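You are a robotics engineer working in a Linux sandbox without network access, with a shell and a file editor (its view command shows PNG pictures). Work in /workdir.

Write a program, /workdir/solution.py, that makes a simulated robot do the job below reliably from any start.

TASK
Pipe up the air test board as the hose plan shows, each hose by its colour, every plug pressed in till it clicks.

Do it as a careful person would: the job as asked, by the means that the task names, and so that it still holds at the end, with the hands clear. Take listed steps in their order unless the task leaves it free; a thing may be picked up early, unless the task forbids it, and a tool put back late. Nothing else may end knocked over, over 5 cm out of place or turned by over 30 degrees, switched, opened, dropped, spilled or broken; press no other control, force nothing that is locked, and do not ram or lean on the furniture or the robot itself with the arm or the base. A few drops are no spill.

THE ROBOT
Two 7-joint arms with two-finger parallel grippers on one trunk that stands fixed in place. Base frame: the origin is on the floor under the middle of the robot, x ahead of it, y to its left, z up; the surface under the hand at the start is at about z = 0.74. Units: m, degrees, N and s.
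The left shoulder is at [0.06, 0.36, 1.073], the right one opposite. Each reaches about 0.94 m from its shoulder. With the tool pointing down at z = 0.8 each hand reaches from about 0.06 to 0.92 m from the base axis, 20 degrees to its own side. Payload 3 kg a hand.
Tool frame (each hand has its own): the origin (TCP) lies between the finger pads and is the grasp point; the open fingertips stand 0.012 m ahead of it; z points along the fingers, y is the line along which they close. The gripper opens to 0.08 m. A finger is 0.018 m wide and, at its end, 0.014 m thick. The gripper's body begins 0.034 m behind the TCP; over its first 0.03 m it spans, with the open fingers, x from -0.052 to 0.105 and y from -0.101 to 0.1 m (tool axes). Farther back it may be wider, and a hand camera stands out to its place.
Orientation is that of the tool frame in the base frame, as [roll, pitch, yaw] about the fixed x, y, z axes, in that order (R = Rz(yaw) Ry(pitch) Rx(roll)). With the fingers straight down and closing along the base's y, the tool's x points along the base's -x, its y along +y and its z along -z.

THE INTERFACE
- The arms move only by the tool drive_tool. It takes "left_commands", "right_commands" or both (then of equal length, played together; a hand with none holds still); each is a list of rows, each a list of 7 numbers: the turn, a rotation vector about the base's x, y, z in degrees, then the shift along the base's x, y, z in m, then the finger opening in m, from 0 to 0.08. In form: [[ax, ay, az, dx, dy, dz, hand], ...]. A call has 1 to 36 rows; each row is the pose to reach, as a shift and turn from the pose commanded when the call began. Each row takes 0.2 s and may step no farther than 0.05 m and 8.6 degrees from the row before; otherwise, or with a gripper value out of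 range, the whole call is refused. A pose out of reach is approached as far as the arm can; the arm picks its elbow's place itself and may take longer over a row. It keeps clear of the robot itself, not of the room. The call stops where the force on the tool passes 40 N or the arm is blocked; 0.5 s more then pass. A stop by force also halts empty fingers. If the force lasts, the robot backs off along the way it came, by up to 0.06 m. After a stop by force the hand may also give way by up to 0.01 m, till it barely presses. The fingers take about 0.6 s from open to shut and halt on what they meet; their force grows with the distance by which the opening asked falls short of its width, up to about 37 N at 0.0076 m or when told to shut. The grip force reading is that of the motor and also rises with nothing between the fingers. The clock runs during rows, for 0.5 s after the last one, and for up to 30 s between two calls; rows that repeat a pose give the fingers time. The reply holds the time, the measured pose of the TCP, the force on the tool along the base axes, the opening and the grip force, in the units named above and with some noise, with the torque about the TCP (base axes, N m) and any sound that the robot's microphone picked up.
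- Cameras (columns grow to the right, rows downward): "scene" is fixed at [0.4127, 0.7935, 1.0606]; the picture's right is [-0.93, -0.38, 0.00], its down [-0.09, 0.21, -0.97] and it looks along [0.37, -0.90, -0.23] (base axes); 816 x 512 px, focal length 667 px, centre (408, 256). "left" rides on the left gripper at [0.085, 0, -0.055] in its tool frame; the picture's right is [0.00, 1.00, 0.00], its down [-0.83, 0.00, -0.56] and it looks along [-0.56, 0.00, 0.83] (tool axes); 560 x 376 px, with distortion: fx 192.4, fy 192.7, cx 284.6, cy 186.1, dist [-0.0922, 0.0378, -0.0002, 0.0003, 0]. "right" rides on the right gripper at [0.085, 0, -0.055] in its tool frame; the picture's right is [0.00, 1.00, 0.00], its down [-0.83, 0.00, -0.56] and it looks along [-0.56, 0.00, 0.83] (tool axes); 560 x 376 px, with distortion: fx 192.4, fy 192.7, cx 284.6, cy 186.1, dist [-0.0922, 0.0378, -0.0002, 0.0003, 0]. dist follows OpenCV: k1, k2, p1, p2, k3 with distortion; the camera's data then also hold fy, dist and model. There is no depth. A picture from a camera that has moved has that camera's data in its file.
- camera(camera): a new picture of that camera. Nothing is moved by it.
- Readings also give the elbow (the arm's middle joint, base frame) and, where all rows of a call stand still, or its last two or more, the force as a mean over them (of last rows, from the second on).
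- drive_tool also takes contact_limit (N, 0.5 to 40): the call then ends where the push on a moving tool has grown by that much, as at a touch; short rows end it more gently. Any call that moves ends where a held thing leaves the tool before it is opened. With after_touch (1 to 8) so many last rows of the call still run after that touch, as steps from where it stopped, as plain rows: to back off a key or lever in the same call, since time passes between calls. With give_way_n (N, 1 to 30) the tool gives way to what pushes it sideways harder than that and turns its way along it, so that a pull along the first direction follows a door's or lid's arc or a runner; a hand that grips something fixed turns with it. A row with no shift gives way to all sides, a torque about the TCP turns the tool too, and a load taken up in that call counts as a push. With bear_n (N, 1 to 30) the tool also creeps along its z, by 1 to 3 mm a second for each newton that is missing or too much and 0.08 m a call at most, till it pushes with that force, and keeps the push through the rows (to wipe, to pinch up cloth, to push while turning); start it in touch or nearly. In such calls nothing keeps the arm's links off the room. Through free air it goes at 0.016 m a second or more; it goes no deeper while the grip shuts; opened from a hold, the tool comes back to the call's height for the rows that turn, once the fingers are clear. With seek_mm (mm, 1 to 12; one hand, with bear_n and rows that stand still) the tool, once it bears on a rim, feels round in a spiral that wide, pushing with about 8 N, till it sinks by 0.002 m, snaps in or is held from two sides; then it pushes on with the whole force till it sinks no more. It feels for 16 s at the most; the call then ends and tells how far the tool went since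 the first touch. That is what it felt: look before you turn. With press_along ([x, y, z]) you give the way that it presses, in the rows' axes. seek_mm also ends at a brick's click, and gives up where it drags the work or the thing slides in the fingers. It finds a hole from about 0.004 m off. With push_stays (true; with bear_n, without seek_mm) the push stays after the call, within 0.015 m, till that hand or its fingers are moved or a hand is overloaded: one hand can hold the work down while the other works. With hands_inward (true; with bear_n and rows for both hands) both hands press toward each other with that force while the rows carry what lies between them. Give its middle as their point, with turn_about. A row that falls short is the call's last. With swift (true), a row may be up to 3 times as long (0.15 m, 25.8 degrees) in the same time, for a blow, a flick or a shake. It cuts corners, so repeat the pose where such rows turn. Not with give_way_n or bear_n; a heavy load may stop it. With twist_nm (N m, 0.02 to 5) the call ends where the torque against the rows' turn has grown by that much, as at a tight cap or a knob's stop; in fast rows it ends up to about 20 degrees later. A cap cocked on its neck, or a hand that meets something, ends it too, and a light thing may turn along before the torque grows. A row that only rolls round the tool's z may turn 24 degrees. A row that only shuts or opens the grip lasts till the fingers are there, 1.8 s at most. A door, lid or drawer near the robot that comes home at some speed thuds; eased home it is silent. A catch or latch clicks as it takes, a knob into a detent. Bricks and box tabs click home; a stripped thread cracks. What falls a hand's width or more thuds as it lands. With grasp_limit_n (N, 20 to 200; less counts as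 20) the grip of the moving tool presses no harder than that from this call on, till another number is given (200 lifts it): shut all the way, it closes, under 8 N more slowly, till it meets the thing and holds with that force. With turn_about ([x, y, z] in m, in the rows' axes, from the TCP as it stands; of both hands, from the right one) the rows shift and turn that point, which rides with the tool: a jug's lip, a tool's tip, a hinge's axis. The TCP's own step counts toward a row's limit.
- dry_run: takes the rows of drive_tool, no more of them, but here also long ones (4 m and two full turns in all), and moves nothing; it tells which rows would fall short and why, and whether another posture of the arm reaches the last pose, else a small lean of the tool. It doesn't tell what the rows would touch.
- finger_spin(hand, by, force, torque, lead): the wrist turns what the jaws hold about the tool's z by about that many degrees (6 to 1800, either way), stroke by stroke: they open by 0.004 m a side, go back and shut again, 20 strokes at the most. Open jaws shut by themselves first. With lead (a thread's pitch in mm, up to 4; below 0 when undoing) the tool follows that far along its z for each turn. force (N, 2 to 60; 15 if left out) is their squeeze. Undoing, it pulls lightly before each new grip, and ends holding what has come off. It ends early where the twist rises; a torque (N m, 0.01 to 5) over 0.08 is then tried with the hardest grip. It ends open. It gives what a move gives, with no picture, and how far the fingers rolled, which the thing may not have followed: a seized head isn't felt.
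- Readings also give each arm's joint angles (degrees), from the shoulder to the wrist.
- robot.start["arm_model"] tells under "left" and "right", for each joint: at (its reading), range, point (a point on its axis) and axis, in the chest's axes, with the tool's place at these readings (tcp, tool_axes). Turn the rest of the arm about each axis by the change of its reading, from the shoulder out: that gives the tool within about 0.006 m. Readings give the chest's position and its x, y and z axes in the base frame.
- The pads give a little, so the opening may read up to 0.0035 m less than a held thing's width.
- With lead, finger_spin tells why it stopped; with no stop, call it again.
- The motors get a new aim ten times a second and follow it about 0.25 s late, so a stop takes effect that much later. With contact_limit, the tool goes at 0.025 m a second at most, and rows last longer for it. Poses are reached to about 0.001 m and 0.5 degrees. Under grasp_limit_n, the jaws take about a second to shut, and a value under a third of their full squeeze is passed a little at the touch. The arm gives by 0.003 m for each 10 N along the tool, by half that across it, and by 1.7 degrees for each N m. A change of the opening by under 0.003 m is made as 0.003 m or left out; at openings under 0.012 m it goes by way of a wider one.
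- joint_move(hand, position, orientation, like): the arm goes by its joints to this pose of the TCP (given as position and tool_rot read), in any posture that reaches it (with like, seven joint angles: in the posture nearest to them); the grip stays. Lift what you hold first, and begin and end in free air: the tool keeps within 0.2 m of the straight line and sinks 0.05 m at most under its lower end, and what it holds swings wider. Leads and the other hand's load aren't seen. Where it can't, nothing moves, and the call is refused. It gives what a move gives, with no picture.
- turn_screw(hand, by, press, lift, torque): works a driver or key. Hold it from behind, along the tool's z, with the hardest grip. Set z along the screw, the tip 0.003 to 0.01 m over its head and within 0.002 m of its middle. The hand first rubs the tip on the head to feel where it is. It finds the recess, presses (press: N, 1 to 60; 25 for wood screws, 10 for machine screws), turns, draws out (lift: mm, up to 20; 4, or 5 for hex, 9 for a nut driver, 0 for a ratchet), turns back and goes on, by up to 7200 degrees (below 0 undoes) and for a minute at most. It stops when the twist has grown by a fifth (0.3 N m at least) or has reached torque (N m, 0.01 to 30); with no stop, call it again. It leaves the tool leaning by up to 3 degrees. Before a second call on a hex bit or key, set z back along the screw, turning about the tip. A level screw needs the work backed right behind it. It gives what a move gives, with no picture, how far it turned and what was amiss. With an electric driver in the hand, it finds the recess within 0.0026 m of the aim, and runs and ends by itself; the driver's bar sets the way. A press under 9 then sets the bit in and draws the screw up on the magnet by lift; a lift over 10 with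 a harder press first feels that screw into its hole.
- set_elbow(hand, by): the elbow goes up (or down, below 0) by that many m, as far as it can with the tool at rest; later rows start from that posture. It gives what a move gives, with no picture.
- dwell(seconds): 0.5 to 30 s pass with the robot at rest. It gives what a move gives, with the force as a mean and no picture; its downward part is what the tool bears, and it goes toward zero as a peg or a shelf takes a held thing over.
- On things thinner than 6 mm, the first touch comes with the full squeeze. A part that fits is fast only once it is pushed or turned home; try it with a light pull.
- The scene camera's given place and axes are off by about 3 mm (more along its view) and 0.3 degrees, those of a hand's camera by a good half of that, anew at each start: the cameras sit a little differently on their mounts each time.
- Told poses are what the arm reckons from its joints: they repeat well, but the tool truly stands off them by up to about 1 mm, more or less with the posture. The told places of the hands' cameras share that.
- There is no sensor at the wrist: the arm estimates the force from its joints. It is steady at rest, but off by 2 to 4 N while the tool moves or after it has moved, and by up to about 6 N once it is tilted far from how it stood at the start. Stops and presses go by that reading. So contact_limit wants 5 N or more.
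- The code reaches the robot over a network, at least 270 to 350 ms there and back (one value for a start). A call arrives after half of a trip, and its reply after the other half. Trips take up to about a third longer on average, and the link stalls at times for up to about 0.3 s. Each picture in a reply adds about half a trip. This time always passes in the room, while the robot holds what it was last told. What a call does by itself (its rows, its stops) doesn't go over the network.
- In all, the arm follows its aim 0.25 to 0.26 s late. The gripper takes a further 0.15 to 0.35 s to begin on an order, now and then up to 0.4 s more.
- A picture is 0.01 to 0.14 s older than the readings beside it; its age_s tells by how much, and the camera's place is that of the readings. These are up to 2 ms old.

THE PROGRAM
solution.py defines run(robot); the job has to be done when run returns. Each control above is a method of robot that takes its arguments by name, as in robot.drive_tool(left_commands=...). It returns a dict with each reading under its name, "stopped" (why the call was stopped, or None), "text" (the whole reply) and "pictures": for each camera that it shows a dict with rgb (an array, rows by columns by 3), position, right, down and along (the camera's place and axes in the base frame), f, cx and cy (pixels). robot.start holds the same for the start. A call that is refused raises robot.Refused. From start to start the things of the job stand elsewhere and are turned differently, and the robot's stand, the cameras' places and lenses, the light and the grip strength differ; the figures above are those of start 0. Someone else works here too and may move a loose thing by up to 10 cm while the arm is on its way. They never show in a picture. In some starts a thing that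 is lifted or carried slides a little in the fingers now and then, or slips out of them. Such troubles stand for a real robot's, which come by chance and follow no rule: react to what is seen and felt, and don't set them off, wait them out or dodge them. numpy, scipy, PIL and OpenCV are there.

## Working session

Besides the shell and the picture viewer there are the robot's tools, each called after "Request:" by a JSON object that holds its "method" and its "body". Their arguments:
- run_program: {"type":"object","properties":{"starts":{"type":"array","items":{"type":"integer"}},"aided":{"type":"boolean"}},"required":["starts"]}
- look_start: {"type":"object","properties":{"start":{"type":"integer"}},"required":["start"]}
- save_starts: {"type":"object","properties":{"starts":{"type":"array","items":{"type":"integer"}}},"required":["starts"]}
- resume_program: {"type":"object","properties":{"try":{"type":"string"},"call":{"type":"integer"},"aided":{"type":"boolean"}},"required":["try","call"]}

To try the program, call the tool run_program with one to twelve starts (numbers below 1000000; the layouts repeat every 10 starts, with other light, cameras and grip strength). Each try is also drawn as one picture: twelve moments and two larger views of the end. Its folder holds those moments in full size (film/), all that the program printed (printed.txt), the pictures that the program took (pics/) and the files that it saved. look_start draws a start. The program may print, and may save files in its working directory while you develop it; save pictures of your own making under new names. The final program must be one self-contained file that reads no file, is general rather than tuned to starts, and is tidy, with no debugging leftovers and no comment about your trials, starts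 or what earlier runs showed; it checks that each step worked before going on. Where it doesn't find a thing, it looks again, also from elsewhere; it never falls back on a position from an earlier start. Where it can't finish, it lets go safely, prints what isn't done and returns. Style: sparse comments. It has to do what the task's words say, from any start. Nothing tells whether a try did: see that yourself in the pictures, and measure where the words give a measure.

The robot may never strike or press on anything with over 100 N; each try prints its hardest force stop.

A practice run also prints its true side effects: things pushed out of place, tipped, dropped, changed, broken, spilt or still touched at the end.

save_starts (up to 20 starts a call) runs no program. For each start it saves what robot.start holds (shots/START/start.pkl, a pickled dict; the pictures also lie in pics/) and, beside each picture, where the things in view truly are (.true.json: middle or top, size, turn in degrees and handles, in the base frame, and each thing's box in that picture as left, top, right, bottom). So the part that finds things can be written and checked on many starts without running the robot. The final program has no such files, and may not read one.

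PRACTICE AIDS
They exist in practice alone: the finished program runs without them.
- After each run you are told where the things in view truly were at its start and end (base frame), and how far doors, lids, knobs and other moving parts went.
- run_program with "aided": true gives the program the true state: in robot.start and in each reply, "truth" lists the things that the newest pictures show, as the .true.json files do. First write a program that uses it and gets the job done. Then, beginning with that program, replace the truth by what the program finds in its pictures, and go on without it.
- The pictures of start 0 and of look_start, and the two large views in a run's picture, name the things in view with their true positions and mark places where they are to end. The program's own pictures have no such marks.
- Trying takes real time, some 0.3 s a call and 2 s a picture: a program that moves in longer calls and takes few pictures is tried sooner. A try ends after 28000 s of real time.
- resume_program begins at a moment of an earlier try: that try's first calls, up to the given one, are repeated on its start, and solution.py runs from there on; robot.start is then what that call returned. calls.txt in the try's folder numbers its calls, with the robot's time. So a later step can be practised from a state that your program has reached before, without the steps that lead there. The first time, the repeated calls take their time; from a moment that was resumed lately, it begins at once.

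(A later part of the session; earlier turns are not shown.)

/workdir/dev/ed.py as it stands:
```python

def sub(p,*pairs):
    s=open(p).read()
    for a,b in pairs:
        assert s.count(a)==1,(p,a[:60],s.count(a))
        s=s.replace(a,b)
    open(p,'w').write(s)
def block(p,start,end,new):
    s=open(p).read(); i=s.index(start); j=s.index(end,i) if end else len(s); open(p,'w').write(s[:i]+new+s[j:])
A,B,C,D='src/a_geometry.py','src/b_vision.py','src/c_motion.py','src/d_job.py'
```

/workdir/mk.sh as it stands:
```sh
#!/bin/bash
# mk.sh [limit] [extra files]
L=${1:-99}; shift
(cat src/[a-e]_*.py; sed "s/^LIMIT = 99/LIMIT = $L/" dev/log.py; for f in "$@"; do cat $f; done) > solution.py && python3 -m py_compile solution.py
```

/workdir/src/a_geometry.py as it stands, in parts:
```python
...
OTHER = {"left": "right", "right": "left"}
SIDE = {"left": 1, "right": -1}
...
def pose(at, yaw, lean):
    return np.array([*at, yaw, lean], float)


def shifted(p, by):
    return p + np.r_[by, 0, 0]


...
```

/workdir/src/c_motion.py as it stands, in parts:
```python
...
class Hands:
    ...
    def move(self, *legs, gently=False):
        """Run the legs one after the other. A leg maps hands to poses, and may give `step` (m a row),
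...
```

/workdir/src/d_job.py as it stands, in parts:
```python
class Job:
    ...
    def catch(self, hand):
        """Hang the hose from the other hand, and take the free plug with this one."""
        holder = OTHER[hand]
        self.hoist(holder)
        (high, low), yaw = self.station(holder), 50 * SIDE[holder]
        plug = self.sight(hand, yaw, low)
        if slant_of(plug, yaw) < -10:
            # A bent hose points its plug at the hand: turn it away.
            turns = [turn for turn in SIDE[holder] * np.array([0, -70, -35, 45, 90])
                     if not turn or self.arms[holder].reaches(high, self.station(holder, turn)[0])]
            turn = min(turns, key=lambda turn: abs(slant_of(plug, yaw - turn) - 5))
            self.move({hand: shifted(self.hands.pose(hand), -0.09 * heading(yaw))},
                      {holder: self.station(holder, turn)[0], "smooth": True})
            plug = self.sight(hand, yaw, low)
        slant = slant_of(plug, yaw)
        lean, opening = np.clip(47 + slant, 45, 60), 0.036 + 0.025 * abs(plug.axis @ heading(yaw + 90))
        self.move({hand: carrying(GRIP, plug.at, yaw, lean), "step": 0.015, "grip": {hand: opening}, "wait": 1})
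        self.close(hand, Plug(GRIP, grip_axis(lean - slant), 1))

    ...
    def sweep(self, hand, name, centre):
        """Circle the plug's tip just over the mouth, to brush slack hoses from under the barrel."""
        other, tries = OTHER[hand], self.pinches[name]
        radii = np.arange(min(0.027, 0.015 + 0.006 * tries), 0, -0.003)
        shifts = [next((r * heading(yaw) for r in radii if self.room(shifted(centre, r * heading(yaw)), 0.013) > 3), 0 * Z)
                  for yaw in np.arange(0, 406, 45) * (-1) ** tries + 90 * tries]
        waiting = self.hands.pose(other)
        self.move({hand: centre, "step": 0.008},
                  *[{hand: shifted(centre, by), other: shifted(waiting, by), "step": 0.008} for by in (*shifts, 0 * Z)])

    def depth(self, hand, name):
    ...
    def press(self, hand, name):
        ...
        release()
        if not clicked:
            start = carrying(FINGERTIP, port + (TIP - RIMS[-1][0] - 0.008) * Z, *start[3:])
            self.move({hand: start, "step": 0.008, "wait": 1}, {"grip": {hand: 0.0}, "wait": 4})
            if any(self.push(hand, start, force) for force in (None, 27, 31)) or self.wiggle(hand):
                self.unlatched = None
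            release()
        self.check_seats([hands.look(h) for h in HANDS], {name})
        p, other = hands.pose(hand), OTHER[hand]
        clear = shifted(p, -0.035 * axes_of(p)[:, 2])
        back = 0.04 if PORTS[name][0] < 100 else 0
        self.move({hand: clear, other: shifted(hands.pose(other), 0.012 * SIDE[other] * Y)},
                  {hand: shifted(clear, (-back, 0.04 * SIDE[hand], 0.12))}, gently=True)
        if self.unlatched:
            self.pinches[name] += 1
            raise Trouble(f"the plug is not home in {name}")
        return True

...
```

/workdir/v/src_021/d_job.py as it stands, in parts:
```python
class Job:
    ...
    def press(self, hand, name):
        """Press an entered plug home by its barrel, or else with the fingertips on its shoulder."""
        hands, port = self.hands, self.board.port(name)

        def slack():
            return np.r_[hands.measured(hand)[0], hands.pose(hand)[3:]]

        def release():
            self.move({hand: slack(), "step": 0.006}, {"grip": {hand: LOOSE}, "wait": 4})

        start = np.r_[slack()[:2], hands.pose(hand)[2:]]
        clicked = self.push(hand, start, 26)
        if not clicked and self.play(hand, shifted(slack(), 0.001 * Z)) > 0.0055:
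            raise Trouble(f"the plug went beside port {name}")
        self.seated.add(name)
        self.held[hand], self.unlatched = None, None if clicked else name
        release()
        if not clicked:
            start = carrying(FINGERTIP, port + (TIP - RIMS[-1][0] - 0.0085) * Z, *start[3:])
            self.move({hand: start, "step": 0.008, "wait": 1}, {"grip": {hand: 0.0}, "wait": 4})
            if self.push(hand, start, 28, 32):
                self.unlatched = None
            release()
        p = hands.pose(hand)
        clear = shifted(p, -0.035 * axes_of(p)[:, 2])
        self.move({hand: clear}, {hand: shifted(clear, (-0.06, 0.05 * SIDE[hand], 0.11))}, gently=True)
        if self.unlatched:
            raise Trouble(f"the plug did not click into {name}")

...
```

```bash
cd /workdir; python3 - <<'E'
exec(open('dev/ed.py').read())
sub(D,('''        waiting = self.hands.pose(other)
        self.move({hand: centre, "step": 0.008},
                  *[{hand: shifted(centre, by), other: shifted(waiting, by), "step": 0.008} for by in (*shifts, 0 * Z)])
''','''        self.move({hand: centre, other: shifted(self.hands.pose(other), radii[0] * SIDE[other] * Y), "step": 0.008},
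                  *[{hand: shifted(centre, by), "step": 0.008} for by in (*shifts, 0 * Z)])
'''),("np.array([0, -70, -35, 45, 90])","np.array([0, -55, -30, 45, 85])"),
('''        self.move({hand: clear, other: shifted(hands.pose(other), 0.012 * SIDE[other] * Y)},
                  {hand: shifted(clear, (-back, 0.04 * SIDE[hand], 0.12))}, gently=True)''','''        self.move({hand: clear}, {hand: shifted(clear, (-back, 0.04 * SIDE[hand], 0.12))}, gently=True)'''),
("        p, other = hands.pose(hand), OTHER[hand]\n","        p = hands.pose(hand)\n"))
E
(python3 dev/sim.py 0,7,1 > v/o1.txt) 2>&1 & python3 dev/sim.py 4,8,9 > v/o2.txt; wait; cat v/o1.txt v/o2.txt | cut -c1-100; ./mk.sh
```

```text
layout 0 left
   687 SO:r25/15/r18 3A:l-10/45/r12 SB:r30/15/r12 3B:l-10/45/r12 GO:l-25/45/r12 1A:r-10/47/r12 PO:r3
layout 7 right
   676 SO:l-25/15/r18 3A:r10/45/r12 SB:l30/15/r12 3B:r10/45/r12 GO:l-25/47/r12 1A:r-10/45/r12 PO:r30
layout 1 right
   688 SO:r25/15/r18 3A:l-10/47/r12 SB:r35/15/r13 3B:l-10/47/r12 GO:l-25/47/r12 1A:r-10/45/r12 PO:r3
layout 4 left
   682 SO:l-25/15/r18 3A:r10/47/r12 SB:r30/15/r12 3B:l-10/45/r12 GO:l-25/45/r12 1A:r-10/47/r12 PO:r3
layout 8 left
   690 SO:r25/15/r18 3A:l-10/45/r12 SB:r30/15/r12 3B:l-10/45/r12 GO:l-25/45/r12 1A:r-10/47/r12 PO:r3
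layout 9 right
   688 SO:r25/15/r18 3A:l-10/47/r12 SB:r35/15/r13 3B:l-10/47/r12 GO:l-25/47/r12 1A:r-10/45/r12 PO:r3
```

```bash
cd /workdir && cat mk.sh && wc -l src/*.py solution.py && python3 -c "import ast;ast.parse(open('solution.py').read())" && cat src/d_job.py
```

```text
#!/bin/bash
# mk.sh [limit] [extra files]
L=${1:-99}; shift
(cat src/[a-e]_*.py; sed "s/^LIMIT = 99/LIMIT = $L/" dev/log.py; for f in "$@"; do cat $f; done) > solution.py && python3 -m py_compile solution.py
   163 src/a_geometry.py
   365 src/b_vision.py
   211 src/c_motion.py
   555 src/d_job.py
  1383 solution.py
  2677 total


class Job:
    def __init__(self, robot):
        self.hands = Hands(robot)
        self.arms, self.held, self.move = self.hands.arms, self.hands.held, self.hands.move
        self.board = self.sign = self.link = self.unlatched = None
        self.plan, self.seated, self.pinches = [], set(), Counter()
        self.faults = Trouble, robot.Refused

    def room(self, p, opening=LOOSE, ports=None):
        """Least distance in mm of a hand from the table, the board, the sign and the plugs in these ports."""
        points = p[:3] + hand_shell(opening) @ axes_of(p).T
        plugs = [(x - r, x + r, y - r, y + r, -9, top)
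                 for x, y in map(PORTS.get, self.seated if ports is None else ports) for r, top in ((7, 27), (3, 42))]
        return min(box_gap(self.board.local(points), [*BLOCKS, *plugs]), box_gap(self.sign.local(points), [SHEET]),
                   (points[:, 2].min() - TABLE) / MM + 6)

    def go_home(self, *hands):
        now = {h: self.hands.pose(h) for h in hands}
        now = {h: p for h, p in now.items() if span_of(p, self.arms[h].home, 0.005, 2) > 1}
        if now:
            self.move({h: leaning(shifted(p, Z * max(0, 1.0 - p[2]) + 0.07 * SIDE[h] * Y), min(p[4], self.arms[h].eased(p)[4]))
                       for h, p in now.items()},
                      {h: self.arms[h].home for h in now})
        for h in now:
            self.hands.unwind(h)

    def look_round(self, x, y, z, yaw, lean, opening=0.08):
        poses = {h: pose(self.board.at(x, SIDE[h] * y - 7, z), self.board.yaw + SIDE[h] * yaw, lean) for h in HANDS}
        used = [h for h in HANDS if self.arms[h].reaches(leaning(poses[h], min(lean, 15)), poses[h])]
        if used:
            self.move({**{h: poses[h] for h in used}, "grip": dict.fromkeys(used, opening), "wait": 1})
        return [self.hands.look(h) for h in used]

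    def survey(self):
        """Find the board, true up the hand cameras on it, and read the plan."""
        hands = self.hands
        self.board = spot_board([View(picture) for picture in hands.robot.start["pictures"].values()])
        for dx, dy, dz in ((0, 0, 0), (-30, 30, 40), (20, 10, 20)):
            above = self.look_round(60 + dx, 135 + dy, 135 + dz, 0, 5)
            self.board = spot_board(above) if above else self.board
            ahead = self.look_round(100 + dx, 135 + dy, 165 + dz, -10, 45)
            self.go_home(*HANDS)
            aside = self.look_round(50 + dx, 350 + dy, 120 + dz, 90, -34)
            board, errors = self.board, hands.errors
            for reach in (0.007, 0.003):
                board, errors, matches = adjust(above + ahead + aside, board, errors, reach)
            if matches >= 18 and ahead:
                self.board, hands.errors = board, errors
                self.sign = spot_sign(ahead, board)
                plan = read_plan(ahead, self.sign)
                if 2 * len(plan) == len(PORTS):
                    self.plan = plan
                    return

    def grasps(self, hand, view, colour, plug):
        """Ways to take a lying plug, or failing that its hose: (cost, pose, opening, grip)."""
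        clutter = np.max([view.purity(c) for c in COLOURS], 0)
        across = np.cross(Z, plug.axis)
        for lean, back, price in ((-45, 0, 0), (-20, 0, 30), (0, 0, 30), (0, 0.05, 45), (0, 0.07, 47), (0, 0.09, 49)):
            at = plug.at - (back or 0.004) * plug.axis
            if back:
                line = np.r_[at[:2], TABLE + 0.003] + np.arange(-10, 11)[:, None] * MM * across
                on = view.sample(view.purity(colour), line) > 0.5
                if not 2 < on.sum() < 10:
                    continue
                at = line[on].mean(0)
            for twist, aside in itertools.product((0,) if back else range(-30, 31, 10), (0, 0.002, -0.002)):
                yaw = wound(hand, yaw_of(-plug.axis) + twist)
                opening = 0.013 if back else round(0.022 + 0.0002 * abs(twist), 3)
                height = 0.0015 + 0.012 * np.cos(np.radians(lean)) - 0.009 * np.sin(np.radians(lean))
                middle = at + aside * across
                p = pose(np.r_[middle[:2], TABLE + height] - heading(yaw) * lean * 0.004 / 45, yaw, lean)
                finger = opening / 2 + np.arange(0, 15) * MM
                marks = grid(middle, heading(yaw), heading(yaw + 90), np.arange(-11, 16) * MM, np.r_[finger, -finger])
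                crowd = np.mean(view.sample(clutter, marks) > 0.65)
                cost = price + 0.2 * abs(twist) + 500 * abs(aside) + 250 * crowd + 10 * abs(at[0] - 0.7)
                yield cost, p, opening, Plug(GRIP, grip_axis(90 + lean), 0 if back else 1)

    def best_grasp(self, choices):
        """The cheapest of (cost, pose, opening, grip, hand, ...) that has room and is in reach."""
        for choice in sorted(choices, key=lambda c: c[0]):
            p, opening, hand = choice[1], choice[2], choice[4]
            if self.room(p, opening) > 5 and self.arms[hand].reaches(shifted(p, 0.1 * Z), p):
                return choice
        return None

    def fetch(self, link):
        """Pick a hose for this link off the table."""
        self.link, colour = link, link[0]
        for x, y, z in ((60, 410, 150), (-20, 350, 190), (110, 480, 190), (60, 270, 190)):
            choices = []
            for view in self.look_round(x, y, z, 90, -34):
                for plug in lying_plugs(view, colour, view.at, 0.35):
                    extra = 25 * (1 - uncovered(view, colour, plug))
                    choices += [(cost + extra, *rest, view.hand, plug)
                                for cost, *rest in self.grasps(view.hand, view, colour, plug)]
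            choice = self.best_grasp(choices)
            if choice:
                break
        else:
            raise Trouble(f"no {colour} hose was found in reach")
        _, p, opening, _, hand, plug = choice
        self.go_home(OTHER[hand])
        for _ in range(3):
            self.move({hand: shifted(p, 0.06 * Z), "grip": {hand: opening + 0.008}, "wait": 1})
            view = self.hands.look(hand)
            near = [q for q in lying_plugs(view, colour, plug.at, 0.1) if np.linalg.norm(q.at - plug.at) < 0.012]
            choice = self.best_grasp((*way, hand) for q in near for way in self.grasps(hand, view, colour, q))
            if not choice:
                raise Trouble(f"the {colour} hose is not where it lay")
            steady, (_, p, opening, grip, _), plug = span_of(p, choice[1], 0.008, 12) < 1, choice, near[0]
            if steady:
                break
        self.move({hand: shifted(p, 0.025 * Z), "grip": {hand: opening}, "wait": 1}, {hand: p, "step": 0.008, "wait": 1})
        self.close(hand, grip)

    def close(self, hand, grip):
        self.move({"grip": {hand: 0.0}, "wait": 3})
        width = self.hands.width(hand)
        if not (0.0105 < width < 0.015 if grip.score else 0.0012 < width < 0.007):
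            self.move({"grip": {hand: LOOSE}, "wait": 2})
            raise Trouble(f"the {hand} hand missed its plug")
        self.held[hand] = grip

    def station(self, hand, turn=0):
        """Where a hand holds up the hose so that the free plug hangs beside the board."""
        side = SIDE[hand]
        low = np.array([0.67, side * min(0.27, side * self.board.at(0, side * 290)[1]), 0.93])
        yaw, lean = turn - 70 * side, min(45, grip_angle(self.held[hand]))
        return pose(low + HANG[self.link[0]] * Z - 0.045 * heading(yaw), yaw, lean), low

    def hoist(self, hand):
        """Lift the hose straight up till it hangs free, and carry it to the station."""
        now, (high, _) = self.hands.pose(hand), self.station(hand)
        if span_of(now, high, 0.01, 3) < 1:
            return
        self.go_home(OTHER[hand])
        if np.linalg.norm(now[:3] - high[:3]) < 0.09:
            self.move({hand: high, "smooth": True})
        elif box_gap(self.board.local(now[None, :3]) * [1, 1, 0], [PLATE]) < 60:
            up = pose((0.68, now[1], high[2]), now[3], 15)
            self.move({hand: up}, gently=True)
            self.move({hand: leaning(high, 15), "step": 0.02}, {hand: high, "smooth": True})
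        else:
            up = shifted(now, 0.1 * Z)
            middle = pose(np.r_[(now[:2] + high[:2]) / 2, max(up[2], high[2] - 0.12)], (now[3] + high[3]) / 2, 0)
            self.move({hand: up, "step": 0.025}, {hand: middle, "step": 0.03},
                      {hand: leaning(high, 10), "step": 0.03}, {hand: high, "smooth": True})

    def sight(self, hand, yaw, low):
        """Find the hanging plug from afar, then from close by once it has stopped swinging."""
        colour = self.link[0]
        for aside, back in ((0.08, 0.09), (0.11, 0.14), (0.03, 0.14)):
            p = shifted(carrying(GRIP, low, yaw, 47), 0.04 * Z - back * heading(yaw) + aside * heading(yaw + 90 * SIDE[hand]))
            self.move({hand: self.arms[hand].eased(p), "grip": {hand: 0.05}}, {hand: p, "wait": 4})
            first = self.hands.look(hand)
            found = hanging_plugs(first, colour, low, 0.12)
            if found:
                break
        else:
            raise Trouble(f"the free {colour} plug was not seen")
        plug = min(found, key=lambda q: q.at[2])
        self.move({hand: shifted(carrying(GRIP, plug.at, yaw, 47), -0.05 * heading(yaw)), "wait": 2})
        last = None
        for _ in range(6):
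            second = self.hands.look(hand)
            found = hanging_plugs(second, colour, plug.at, 0.05)
            if found and last and np.linalg.norm(np.cross(found[0].at - last[0].at, unit(plug.at - second.at))) < 0.0008:
                break
            last = found
            self.move({"grip": {hand: 0.05}, "wait": 2})
        if not found:
            raise Trouble(f"the free {colour} plug was lost from sight")
        loose = firmness(np.eye(3), (0.02, 0.02, 0.02)), firmness(np.eye(3), (0.15, 0.15, 0.15))
        plug = max((fit_plug([first, second], colour, q, *loose) for q in (found[0], found[0]._replace(axis=plug.axis))),
                   key=lambda q: q.score)
        return plug if plug.score > 0.7 else found[0]

    def catch(self, hand):
        """Hang the hose from the other hand, and take the free plug with this one."""
        holder = OTHER[hand]
        self.hoist(holder)
        (high, low), yaw = self.station(holder), 50 * SIDE[holder]
        plug = self.sight(hand, yaw, low)
        if slant_of(plug, yaw) < -10:
            # A bent hose points its plug at the hand: turn it away.
            turns = [turn for turn in SIDE[holder] * np.array([0, -55, -30, 45, 85])
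                     if not turn or self.arms[holder].reaches(high, self.station(holder, turn)[0])]
            turn = min(turns, key=lambda turn: abs(slant_of(plug, yaw - turn) - 5))
            self.move({hand: shifted(self.hands.pose(hand), -0.09 * heading(yaw))},
                      {holder: self.station(holder, turn)[0], "smooth": True})
            plug = self.sight(hand, yaw, low)
        slant = slant_of(plug, yaw)
        lean, opening = np.clip(47 + slant, 45, 60), 0.036 + 0.025 * abs(plug.axis @ heading(yaw + 90))
        self.move({hand: carrying(GRIP, plug.at, yaw, lean), "step": 0.015, "grip": {hand: opening}, "wait": 1})
        self.close(hand, Plug(GRIP, grip_axis(lean - slant), 1))

    def abreast(self, at):
        half = 0.06 if self.link[0] == "red" else 0.08
        return {h: pose(at + half * SIDE[h] * Y, -80 * SIDE[h], 15) for h in HANDS}

    def let_go(self, hand):
        """Let this hand's end of the hose hang from the other hand."""
        high, _ = self.station(OTHER[hand])
        now = [self.hands.pose(h) for h in HANDS]
        apart = self.abreast(np.r_[0.68, (now[0][1] + now[1][1]) / 2, 1.03])
        if abs(now[0][2] - now[1][2]) < 0.13:
            self.move(apart, {OTHER[hand]: leaning(high, 15),
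                              hand: apart[hand] + np.r_[high[:3] - apart[OTHER[hand]][:3] - 0.03 * Z, 0, 0]})
        self.held[hand] = None
        p = self.hands.pose(hand)
        self.move({"grip": {hand: 0.05}, "wait": 4}, {hand: shifted(p, -0.1 * heading(p[3]))}, {OTHER[hand]: high})

    def beside(self, hand, work, at):
        """The pose in which the other hand waits and watches while this one works at a place."""
        other, side = OTHER[hand], -SIDE[hand]
        opening, gap = (0.0, 12) if self.held[other] else (0.08, 30)
        spots = [(70, 120, 120, 80, 32), (20, 125, 120, 70, 40), (-10, 130, 120, 60, 40), (-40, 130, 120, 50, 40),
                 (-70, 130, 120, 40, 40)][1 if self.board.local(at)[0] > 100 else 0:]
        if self.held[other] and self.link[0] == "red":
            spots = [(70, 45, 95, 95, 25), (70, 45, 95, 85, 25)]
        for x, y, z, yaw, lean in spots:
            p = pose(at + self.board.axes @ np.array([x, side * y, z]) * MM, self.board.yaw - side * yaw, lean)
            while min(hands_gap((p, opening), (shifted(work, up * Z), LOOSE)) for up in (-0.04, 0, 0.025)) < gap:
                p = shifted(p, 0.005 * side * Y)
            if self.arms[other].reaches(shifted(p, 0.1 * Z), p):
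                break
        return p

    def bring(self, hand, p, at):
        """Bring a hand from above to a pose near a place; the other hand goes along or goes home."""
        other, arm = OTHER[hand], self.arms[hand]
        now = {h: self.hands.pose(h) for h in HANDS}
        goal = {hand: p, other: self.beside(hand, p, at)} if self.held[other] else {hand: p}
        if span_of(now[hand], p, 0.05, 14) < 1:
            return self.move({**goal, "wait": 1}, gently=True)
        tethered = self.held[hand] and self.seated & set(self.link)
        level = at[2] + (0.1 if tethered and self.link[0] == "red" else 0.14)
        over = np.r_[p[:2], max(level, p[2]), p[3:]]
        rise = max(0, level - now[hand][2]) * Z
        if self.held[other]:
            both = {hand: arm.eased(over), other: shifted(goal[other], (over[2] - p[2]) * Z + 0.03 * SIDE[other] * Y)}
            if span_of(now[hand], p, 0.3, 60) < 1 and max(q[2] for q in now.values()) < 1.05:
                legs = [{h: shifted(now[h], rise) for h in HANDS}, both]
            else:
                self.move(self.abreast(np.r_[0.68, (now[hand][1] + now[other][1] + at[1]) / 3, 1.03]), both)
                legs = []
        else:
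            self.go_home(other)
            start = shifted(now[hand], rise)
            legs = [{hand: start}, {hand: arm.eased(start)}, {hand: arm.eased(over)}]
            if not self.held[hand]:
                self.move(*legs)
                legs = []
        self.move(*legs, {hand: over}, {**goal, "wait": 1}, gently=True)

    def watch(self, hand, at):
< truncated 13 characters >ing the free hand's camera to where it sees this hand's plug from the side."""
        other = OTHER[hand]
        p = self.beside(hand, self.hands.pose(hand), at)
        if not self.held[other] and span_of(self.hands.pose(other), p, 0.03, 10) > 1:
            with contextlib.suppress(OutOfReach):
                self.move({other: leaning(shifted(p, 0.08 * Z + 0.07 * SIDE[other] * Y), 15), "grip": {other: 0.08}},
                          {other: p, "step": 0.02, "wait": 1})

    def port_yaw(self, hand, name, plug):
        """The heading with the most room at the port, or None if this grip leaves none."""
        options = []
        inward = -SIDE[hand] * (40 if self.link[0] == "red" else 25 if PORTS[name][0] > 100 else 10)
        for yaw in range(-40, 41, 5):
            p = carrying(plug.at, self.board.port(name) + SEAT * Z, self.board.yaw + yaw, grip_angle(plug))
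            room = self.room(p, LOOSE, self.seated - {name})
            if room > 4:
                options.append((min(room, 12) - 0.08 * abs(yaw - inward), p))
        for _, p in sorted(options, key=lambda o: -o[0]):
            if self.arms[hand].reaches(self.arms[hand].eased(shifted(p, 0.15 * Z)), shifted(p, 0.11 * Z), p):
                return p[3]
        return None

    def pivot(self, hand):
        """Swing the plug into line with the fingers by pushing its stem against a block."""
        plug, board, angle = self.held[hand], self.board, 15
        swung = Plug(plug.at + 0.0105 * (grip_axis(angle) - plug.axis), grip_axis(angle), plug.score)
        face, middle, top = ANVIL[1], PORTS["P"][1], ANVIL[5]
        start = carrying(tip_of(plug), board.at(face + 8, middle, top - 8), board.yaw, 10)
        end = carrying(tip_of(swung), board.at(face + 1, middle, top - 8), board.yaw, 10)
        self.bring(hand, shifted(start, 0.035 * Z), board.at(face, middle))
        self.move({hand: start, "step": 0.012}, {hand: end, "step": 0.004, "wait": 2},
                  {hand: shifted(end, 0.008 * board.axes[:, 0])}, {hand: shifted(end, 0.04 * Z + 0.008 * board.axes[:, 0])})
        self.held[hand] = swung

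    def measure(self, hand, name):
        """See how the plug sits in the fingers, against the port mouths round it."""
        colour, port, plug = self.link[0], self.board.port(name), self.held[hand]
        views = [anchor(self.hands.look(h), self.board, PORTS.keys() - self.seated, port) for h in HANDS]
        at, axes = self.hands.measured(hand)
        firm = firmness(axes.T, (0.003, 0.001, 0.003)), firmness(axes.T, (0.12, 0.005, 0.12))
        fits = []
        for slide, swing in itertools.product((0, 0.005, -0.005), (0, 18, -18, 40)):
            axis = grip_axis(grip_angle(plug) + swing)
            guess = Plug(at + axes @ (plug.at + (0.0105 + slide) * axis - 0.0105 * plug.axis), axes @ axis, 0)
            fits.append(fit_plug(views, colour, guess, *firm))
            if fits[0].score > 0.8:
                break
        fit = max(fits, key=lambda f: f.score - 0.08 * (f is not fits[0]))
        if fit.score > 0.45:
            fit = centred(views[HANDS.index(hand)], colour, fit, axes[:, 1])
            self.held[hand] = Plug((fit.at - at) @ axes, fit.axis @ axes, fit.score)
        return fit.score > 0.45

    def insert(self, hand, name):
        port, height, pivots = self.board.port(name), 0.025, 0
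        offsets = [(0, 0), (-1, 0), (1.5, 0), (-2.5, 0), (0, 1.5), (0, -1.5), (3, 0)]
        for _ in range(12):
            plug = self.held[hand]
            yaw = self.port_yaw(hand, name, plug)
            if yaw is None and grip_angle(plug) > 20 and pivots < 2:
                self.pivot(hand)
                pivots += 1
                continue
            if yaw is None or not offsets or height > 0.07:
                break
            hover = port + (height + 0.015 * (len(offsets) % 3 == 2)) * Z
            self.bring(hand, carrying(tip_of(plug), hover, yaw, grip_angle(plug)), port)
            self.watch(hand, port)
            if not self.measure(hand, name):
                height += 0.02
            elif abs(grip_angle(self.held[hand]) - grip_angle(plug)) < 8:
                if self.enter(hand, name, yaw, *offsets.pop(0)) and self.press(hand, name):
                    return
        self.held[hand] = self.held[hand]._replace(score=0)
        raise Trouble(f"this grip does not bring the plug into port {name}")

    def sweep(self, hand, name, centre):
        """Circle the plug's tip just over the mouth, to brush slack hoses from under the barrel."""
        other, tries = OTHER[hand], self.pinches[name]
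        radii = np.arange(min(0.027, 0.015 + 0.006 * tries), 0, -0.003)
        shifts = [next((r * heading(yaw) for r in radii if self.room(shifted(centre, r * heading(yaw)), 0.013) > 3), 0 * Z)
                  for yaw in np.arange(0, 406, 45) * (-1) ** tries + 90 * tries]
        self.move({hand: centre, other: shifted(self.hands.pose(other), radii[0] * SIDE[other] * Y), "step": 0.008},
                  *[{hand: shifted(centre, by), "step": 0.008} for by in (*shifts, 0 * Z)])

    def depth(self, hand, name):
        at, axes = self.hands.measured(hand)
        return (self.board.port(name) - at - axes @ tip_of(self.held[hand]))[2]

    def enter(self, hand, name, yaw, ahead, aside):
        """Dip the plug's tip at the mouth, so many mm off the aim, and tell whether it went in."""
        plug = self.held[hand]
        ahead -= grip_angle(plug) < 33
        aim = self.board.port(name) + MM * (ahead * heading(yaw) + aside * heading(yaw + 90))
        mouth = carrying(tip_of(plug), aim, yaw, grip_angle(plug))
        if self.seated:
            self.sweep(hand, name, shifted(mouth, 0.0025 * Z))
        self.move({hand: shifted(mouth, 0.004 * Z), "step": 0.008, "wait": 1},
                  {hand: shifted(mouth, -0.0085 * Z), "step": 0.004, "wait": 1})
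        if self.depth(hand, name) > 0.003:
            return True
        self.move({hand: shifted(mouth, 0.01 * Z), "step": 0.008})
        return False

    def clicks(self, *legs):
        before = self.hands.heard["snap"]
        self.move(*legs)
        return self.hands.heard["snap"] > before

    def push(self, hand, start, force=None):
        """Push down by a set way, or on from there to about that force; the arm yields outward, so aim inward."""
        reach = 0.016
        if force:
            reach = start[2] - self.hands.pose(hand)[2] + np.clip((force - self.hands.force(hand)[2]) / 1500, 0, 0.005)
        way = -Z - 0.2 * unit((start[:3] - self.arms[hand].points[0]) * [1, 1, 0])
        return self.clicks({hand: shifted(start, reach * way), "step": 0.004, "wait": 2})

    def wiggle(self, hand):
        p = self.hands.pose(hand)
        return self.clicks(*[{hand: shifted(p, 0.003 * heading(yaw)), "step": 0.002} for yaw in (0, 180, 90, 270)],
                           {hand: p, "wait": 1})

    def play(self, hand, p):
        """How far the hand goes to and fro sideways; a plug in its port holds it."""
        side, ends = heading(p[3] + 90), []
        for way in (1, -1):
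            self.move({hand: shifted(p, 0.0035 * way * side), "wait": 2})
            ends.append(self.hands.measured(hand)[0] @ side)
        self.move({hand: p})
        return ends[0] - ends[1]

    def press(self, hand, name):
        """Press an entered plug home by its barrel, or else with the fingertips on its shoulder.

        Where it stops short, as on a hose under the barrel, draw it out again and return False."""
        hands, port = self.hands, self.board.port(name)

        def slack():
            return np.r_[hands.measured(hand)[0], hands.pose(hand)[3:]]

        def release():
            self.move({hand: slack(), "step": 0.006}, {"grip": {hand: LOOSE}, "wait": 4})

        start = np.r_[slack()[:2], hands.pose(hand)[2:]]
        clicked = self.push(hand, start)
        if not clicked and self.pinches[name] < 2 and self.depth(hand, name) < 0.0086:
            self.pinches[name] += 1
            self.move({hand: shifted(start, 0.025 * Z), "step": 0.006})
            return False
        clicked = clicked or self.push(hand, start, 26) or self.wiggle(hand)
        if not clicked and self.play(hand, shifted(slack(), 0.001 * Z)) > 0.0055:
            raise Trouble(f"the plug went beside port {name}")
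        self.seated.add(name)
        self.held[hand], self.unlatched = None, None if clicked else name
        release()
        if not clicked:
            start = carrying(FINGERTIP, port + (TIP - RIMS[-1][0] - 0.008) * Z, *start[3:])
            self.move({hand: start, "step": 0.008, "wait": 1}, {"grip": {hand: 0.0}, "wait": 4})
            if any(self.push(hand, start, force) for force in (None, 27, 31)) or self.wiggle(hand):
                self.unlatched = None
            release()
        self.check_seats([hands.look(h) for h in HANDS], {name})
        p = hands.pose(hand)
        clear = shifted(p, -0.035 * axes_of(p)[:, 2])
        back = 0.04 if PORTS[name][0] < 100 else 0
        self.move({hand: clear}, {hand: shifted(clear, (-back, 0.04 * SIDE[hand], 0.12))}, gently=True)
        if self.unlatched:
            self.pinches[name] += 1
            raise Trouble(f"the plug is not home in {name}")
        return True

    def check_seats(self, views, names):
        for colour, *ports in self.plan:
            for name in names.intersection(ports):
                if self.pinches[name] < 4 and height_over(views, colour, self.board.port(name)) > 0.0013:
                    self.unlatched = name

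    def unplug(self, name):
        """Take a plug out again, to get hold of its hose."""
        hand, port = self.hand_for(name), self.board.port(name)
        hand = OTHER[hand] if self.held[hand] else hand
        ways = [(self.port_yaw(hand, name, Plug(GRIP, grip_axis(angle), 1)), angle) for angle in (47, 30, 14)]
        yaw, angle = next(((yaw, angle) for yaw, angle in ways if yaw is not None), (self.board.yaw, 14))
        p = carrying(GRIP, port + (SEAT + 0.002) * Z, yaw, angle)
        self.move({"grip": {hand: LOOSE}})
        self.bring(hand, shifted(p, -0.045 * axes_of(p)[:, 2]), port)
        self.move({hand: p, "step": 0.01, "wait": 1})
        try:
            self.close(hand, Plug(GRIP + 0.002 * grip_axis(angle), grip_axis(angle), 1))
        finally:
            self.seated.remove(name)
            self.unlatched = None
        self.move({hand: shifted(p, 0.03 * Z), "step": 0.004}, {hand: shifted(p, 0.05 * Z)})

    def inspect(self):
        """Look the board over for ports that stand open and plugs that stand high."""
        self.hands.heard["pop"] = 0
        self.go_home(*HANDS)
        views = self.look_round(70, 135, 175, 0, 5) + self.look_round(80, 150, 175, -70, 20)
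        for view in views:
            self.seated -= find_mouths(view, self.board, self.seated, 0.002).keys()
        self.check_seats(views, self.seated)
        self.pinches.update({self.unlatched})
        self.go_home(*HANDS)

    def lay_down(self):
        """Put the held hose out of the hands."""
        holders = [h for h in HANDS if self.held[h]]
        try:
            if len(holders) == 2:
                self.let_go(holders.pop())
            for hand in holders:
                p = self.hands.pose(hand)
                if self.seated & set(self.link):
                    p[2] = self.board.origin[2] + 0.08
                else:
                    self.hoist(hand)
                    high, low = self.station(hand)
                    self.move({hand: leaning(high, 10)})
                    p = pose((0.68, low[1] + 0.2 * SIDE[hand], TABLE + 0.035), 0, 0)
                self.move({hand: p}, gently=True)
        finally:
            self.held.update(dict.fromkeys(HANDS))
            self.move({"grip": dict.fromkeys(HANDS, 0.05), "wait": 4})

    def back_off(self):
        """Lift the hands clear of the work."""
        now = {h: self.hands.pose(h) for h in HANDS}
        rise = self.board.origin[2] + (0.08 if any(self.held.values()) else 0.16) - min(p[2] for p in now.values())
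        self.move({"grip": {h: max(LOOSE, self.hands.opening[h]) for h in HANDS if not self.held[h]}, "wait": 3})
        self.move({h: shifted(p, max(0, rise) * Z) for h, p in now.items()}, gently=True)
        self.go_home(*[h for h in HANDS if not self.held[h]])

    def hand_for(self, name):
        """The first port takes the hand on whose side it lies, the second port the other hand."""
        _, first, second = self.link
        lead = self.board.port(first)[1] - (self.board.port(second)[1] if PORTS[first][0] == PORTS[second][0] else 0)
        hand = "left" if lead > 0 else "right"
        return hand if name == first else OTHER[hand]

    def step(self, todo):
        holders = [h for h in HANDS if self.held[h]]
        rough = [h for h in holders if not self.held[h].score]
        if not holders and self.hands.heard["pop"]:
            return self.inspect()
        if not holders:
            self.link = next((link for link in sorted(todo, key=lambda link: self.unlatched not in link) if self.seated & set(link)), None)
        if not self.link:
            return self.fetch(todo[0])
        placed = [name for name in self.link[1:] if name in self.seated]
        if self.unlatched or placed and (rough or not holders):
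            self.unplug(self.unlatched or placed[0])
        elif placed:
            self.insert(holders[0], next(name for name in self.link[1:] if name not in placed))
            self.go_home(*HANDS)
            if not self.todo():
                self.inspect()
        elif len(holders) == 1:
            self.catch(OTHER[holders[0]])
        elif rough:
            self.let_go(rough[0])
        else:
            self.insert(self.hand_for(self.link[1]), self.link[1])

    def todo(self):
        return [link for link in self.plan if self.unlatched in link or not self.seated >= set(link[1:])]

    def attempt(self, *steps):
        for step in steps:
            with contextlib.suppress(*self.faults):
                step()

    def work(self):
        self.attempt(self.survey)
        troubles = Counter()
        for _ in range(150):
            todo = [link for link in self.todo() if troubles[link] < 9]
            if not todo:
                break
            try:
                self.step(todo)
            except self.faults as trouble:
                print(f"Trying again: {trouble}".split("(")[0])
                troubles[self.link] += 1
                self.attempt(self.back_off)
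                if troubles[self.link] % 3 == 0 and not self.unlatched:
                    self.attempt(self.lay_down, self.back_off)
        self.attempt(self.lay_down, lambda: self.go_home(*HANDS))
        for colour, first, second in self.todo():
            print(f"Not done: the {colour} hose from {second} to {first}.")
        if not self.plan:
            print("Nothing is done: the board and its plan could not be made out.")


def run(robot):
    Job(robot).work()
```

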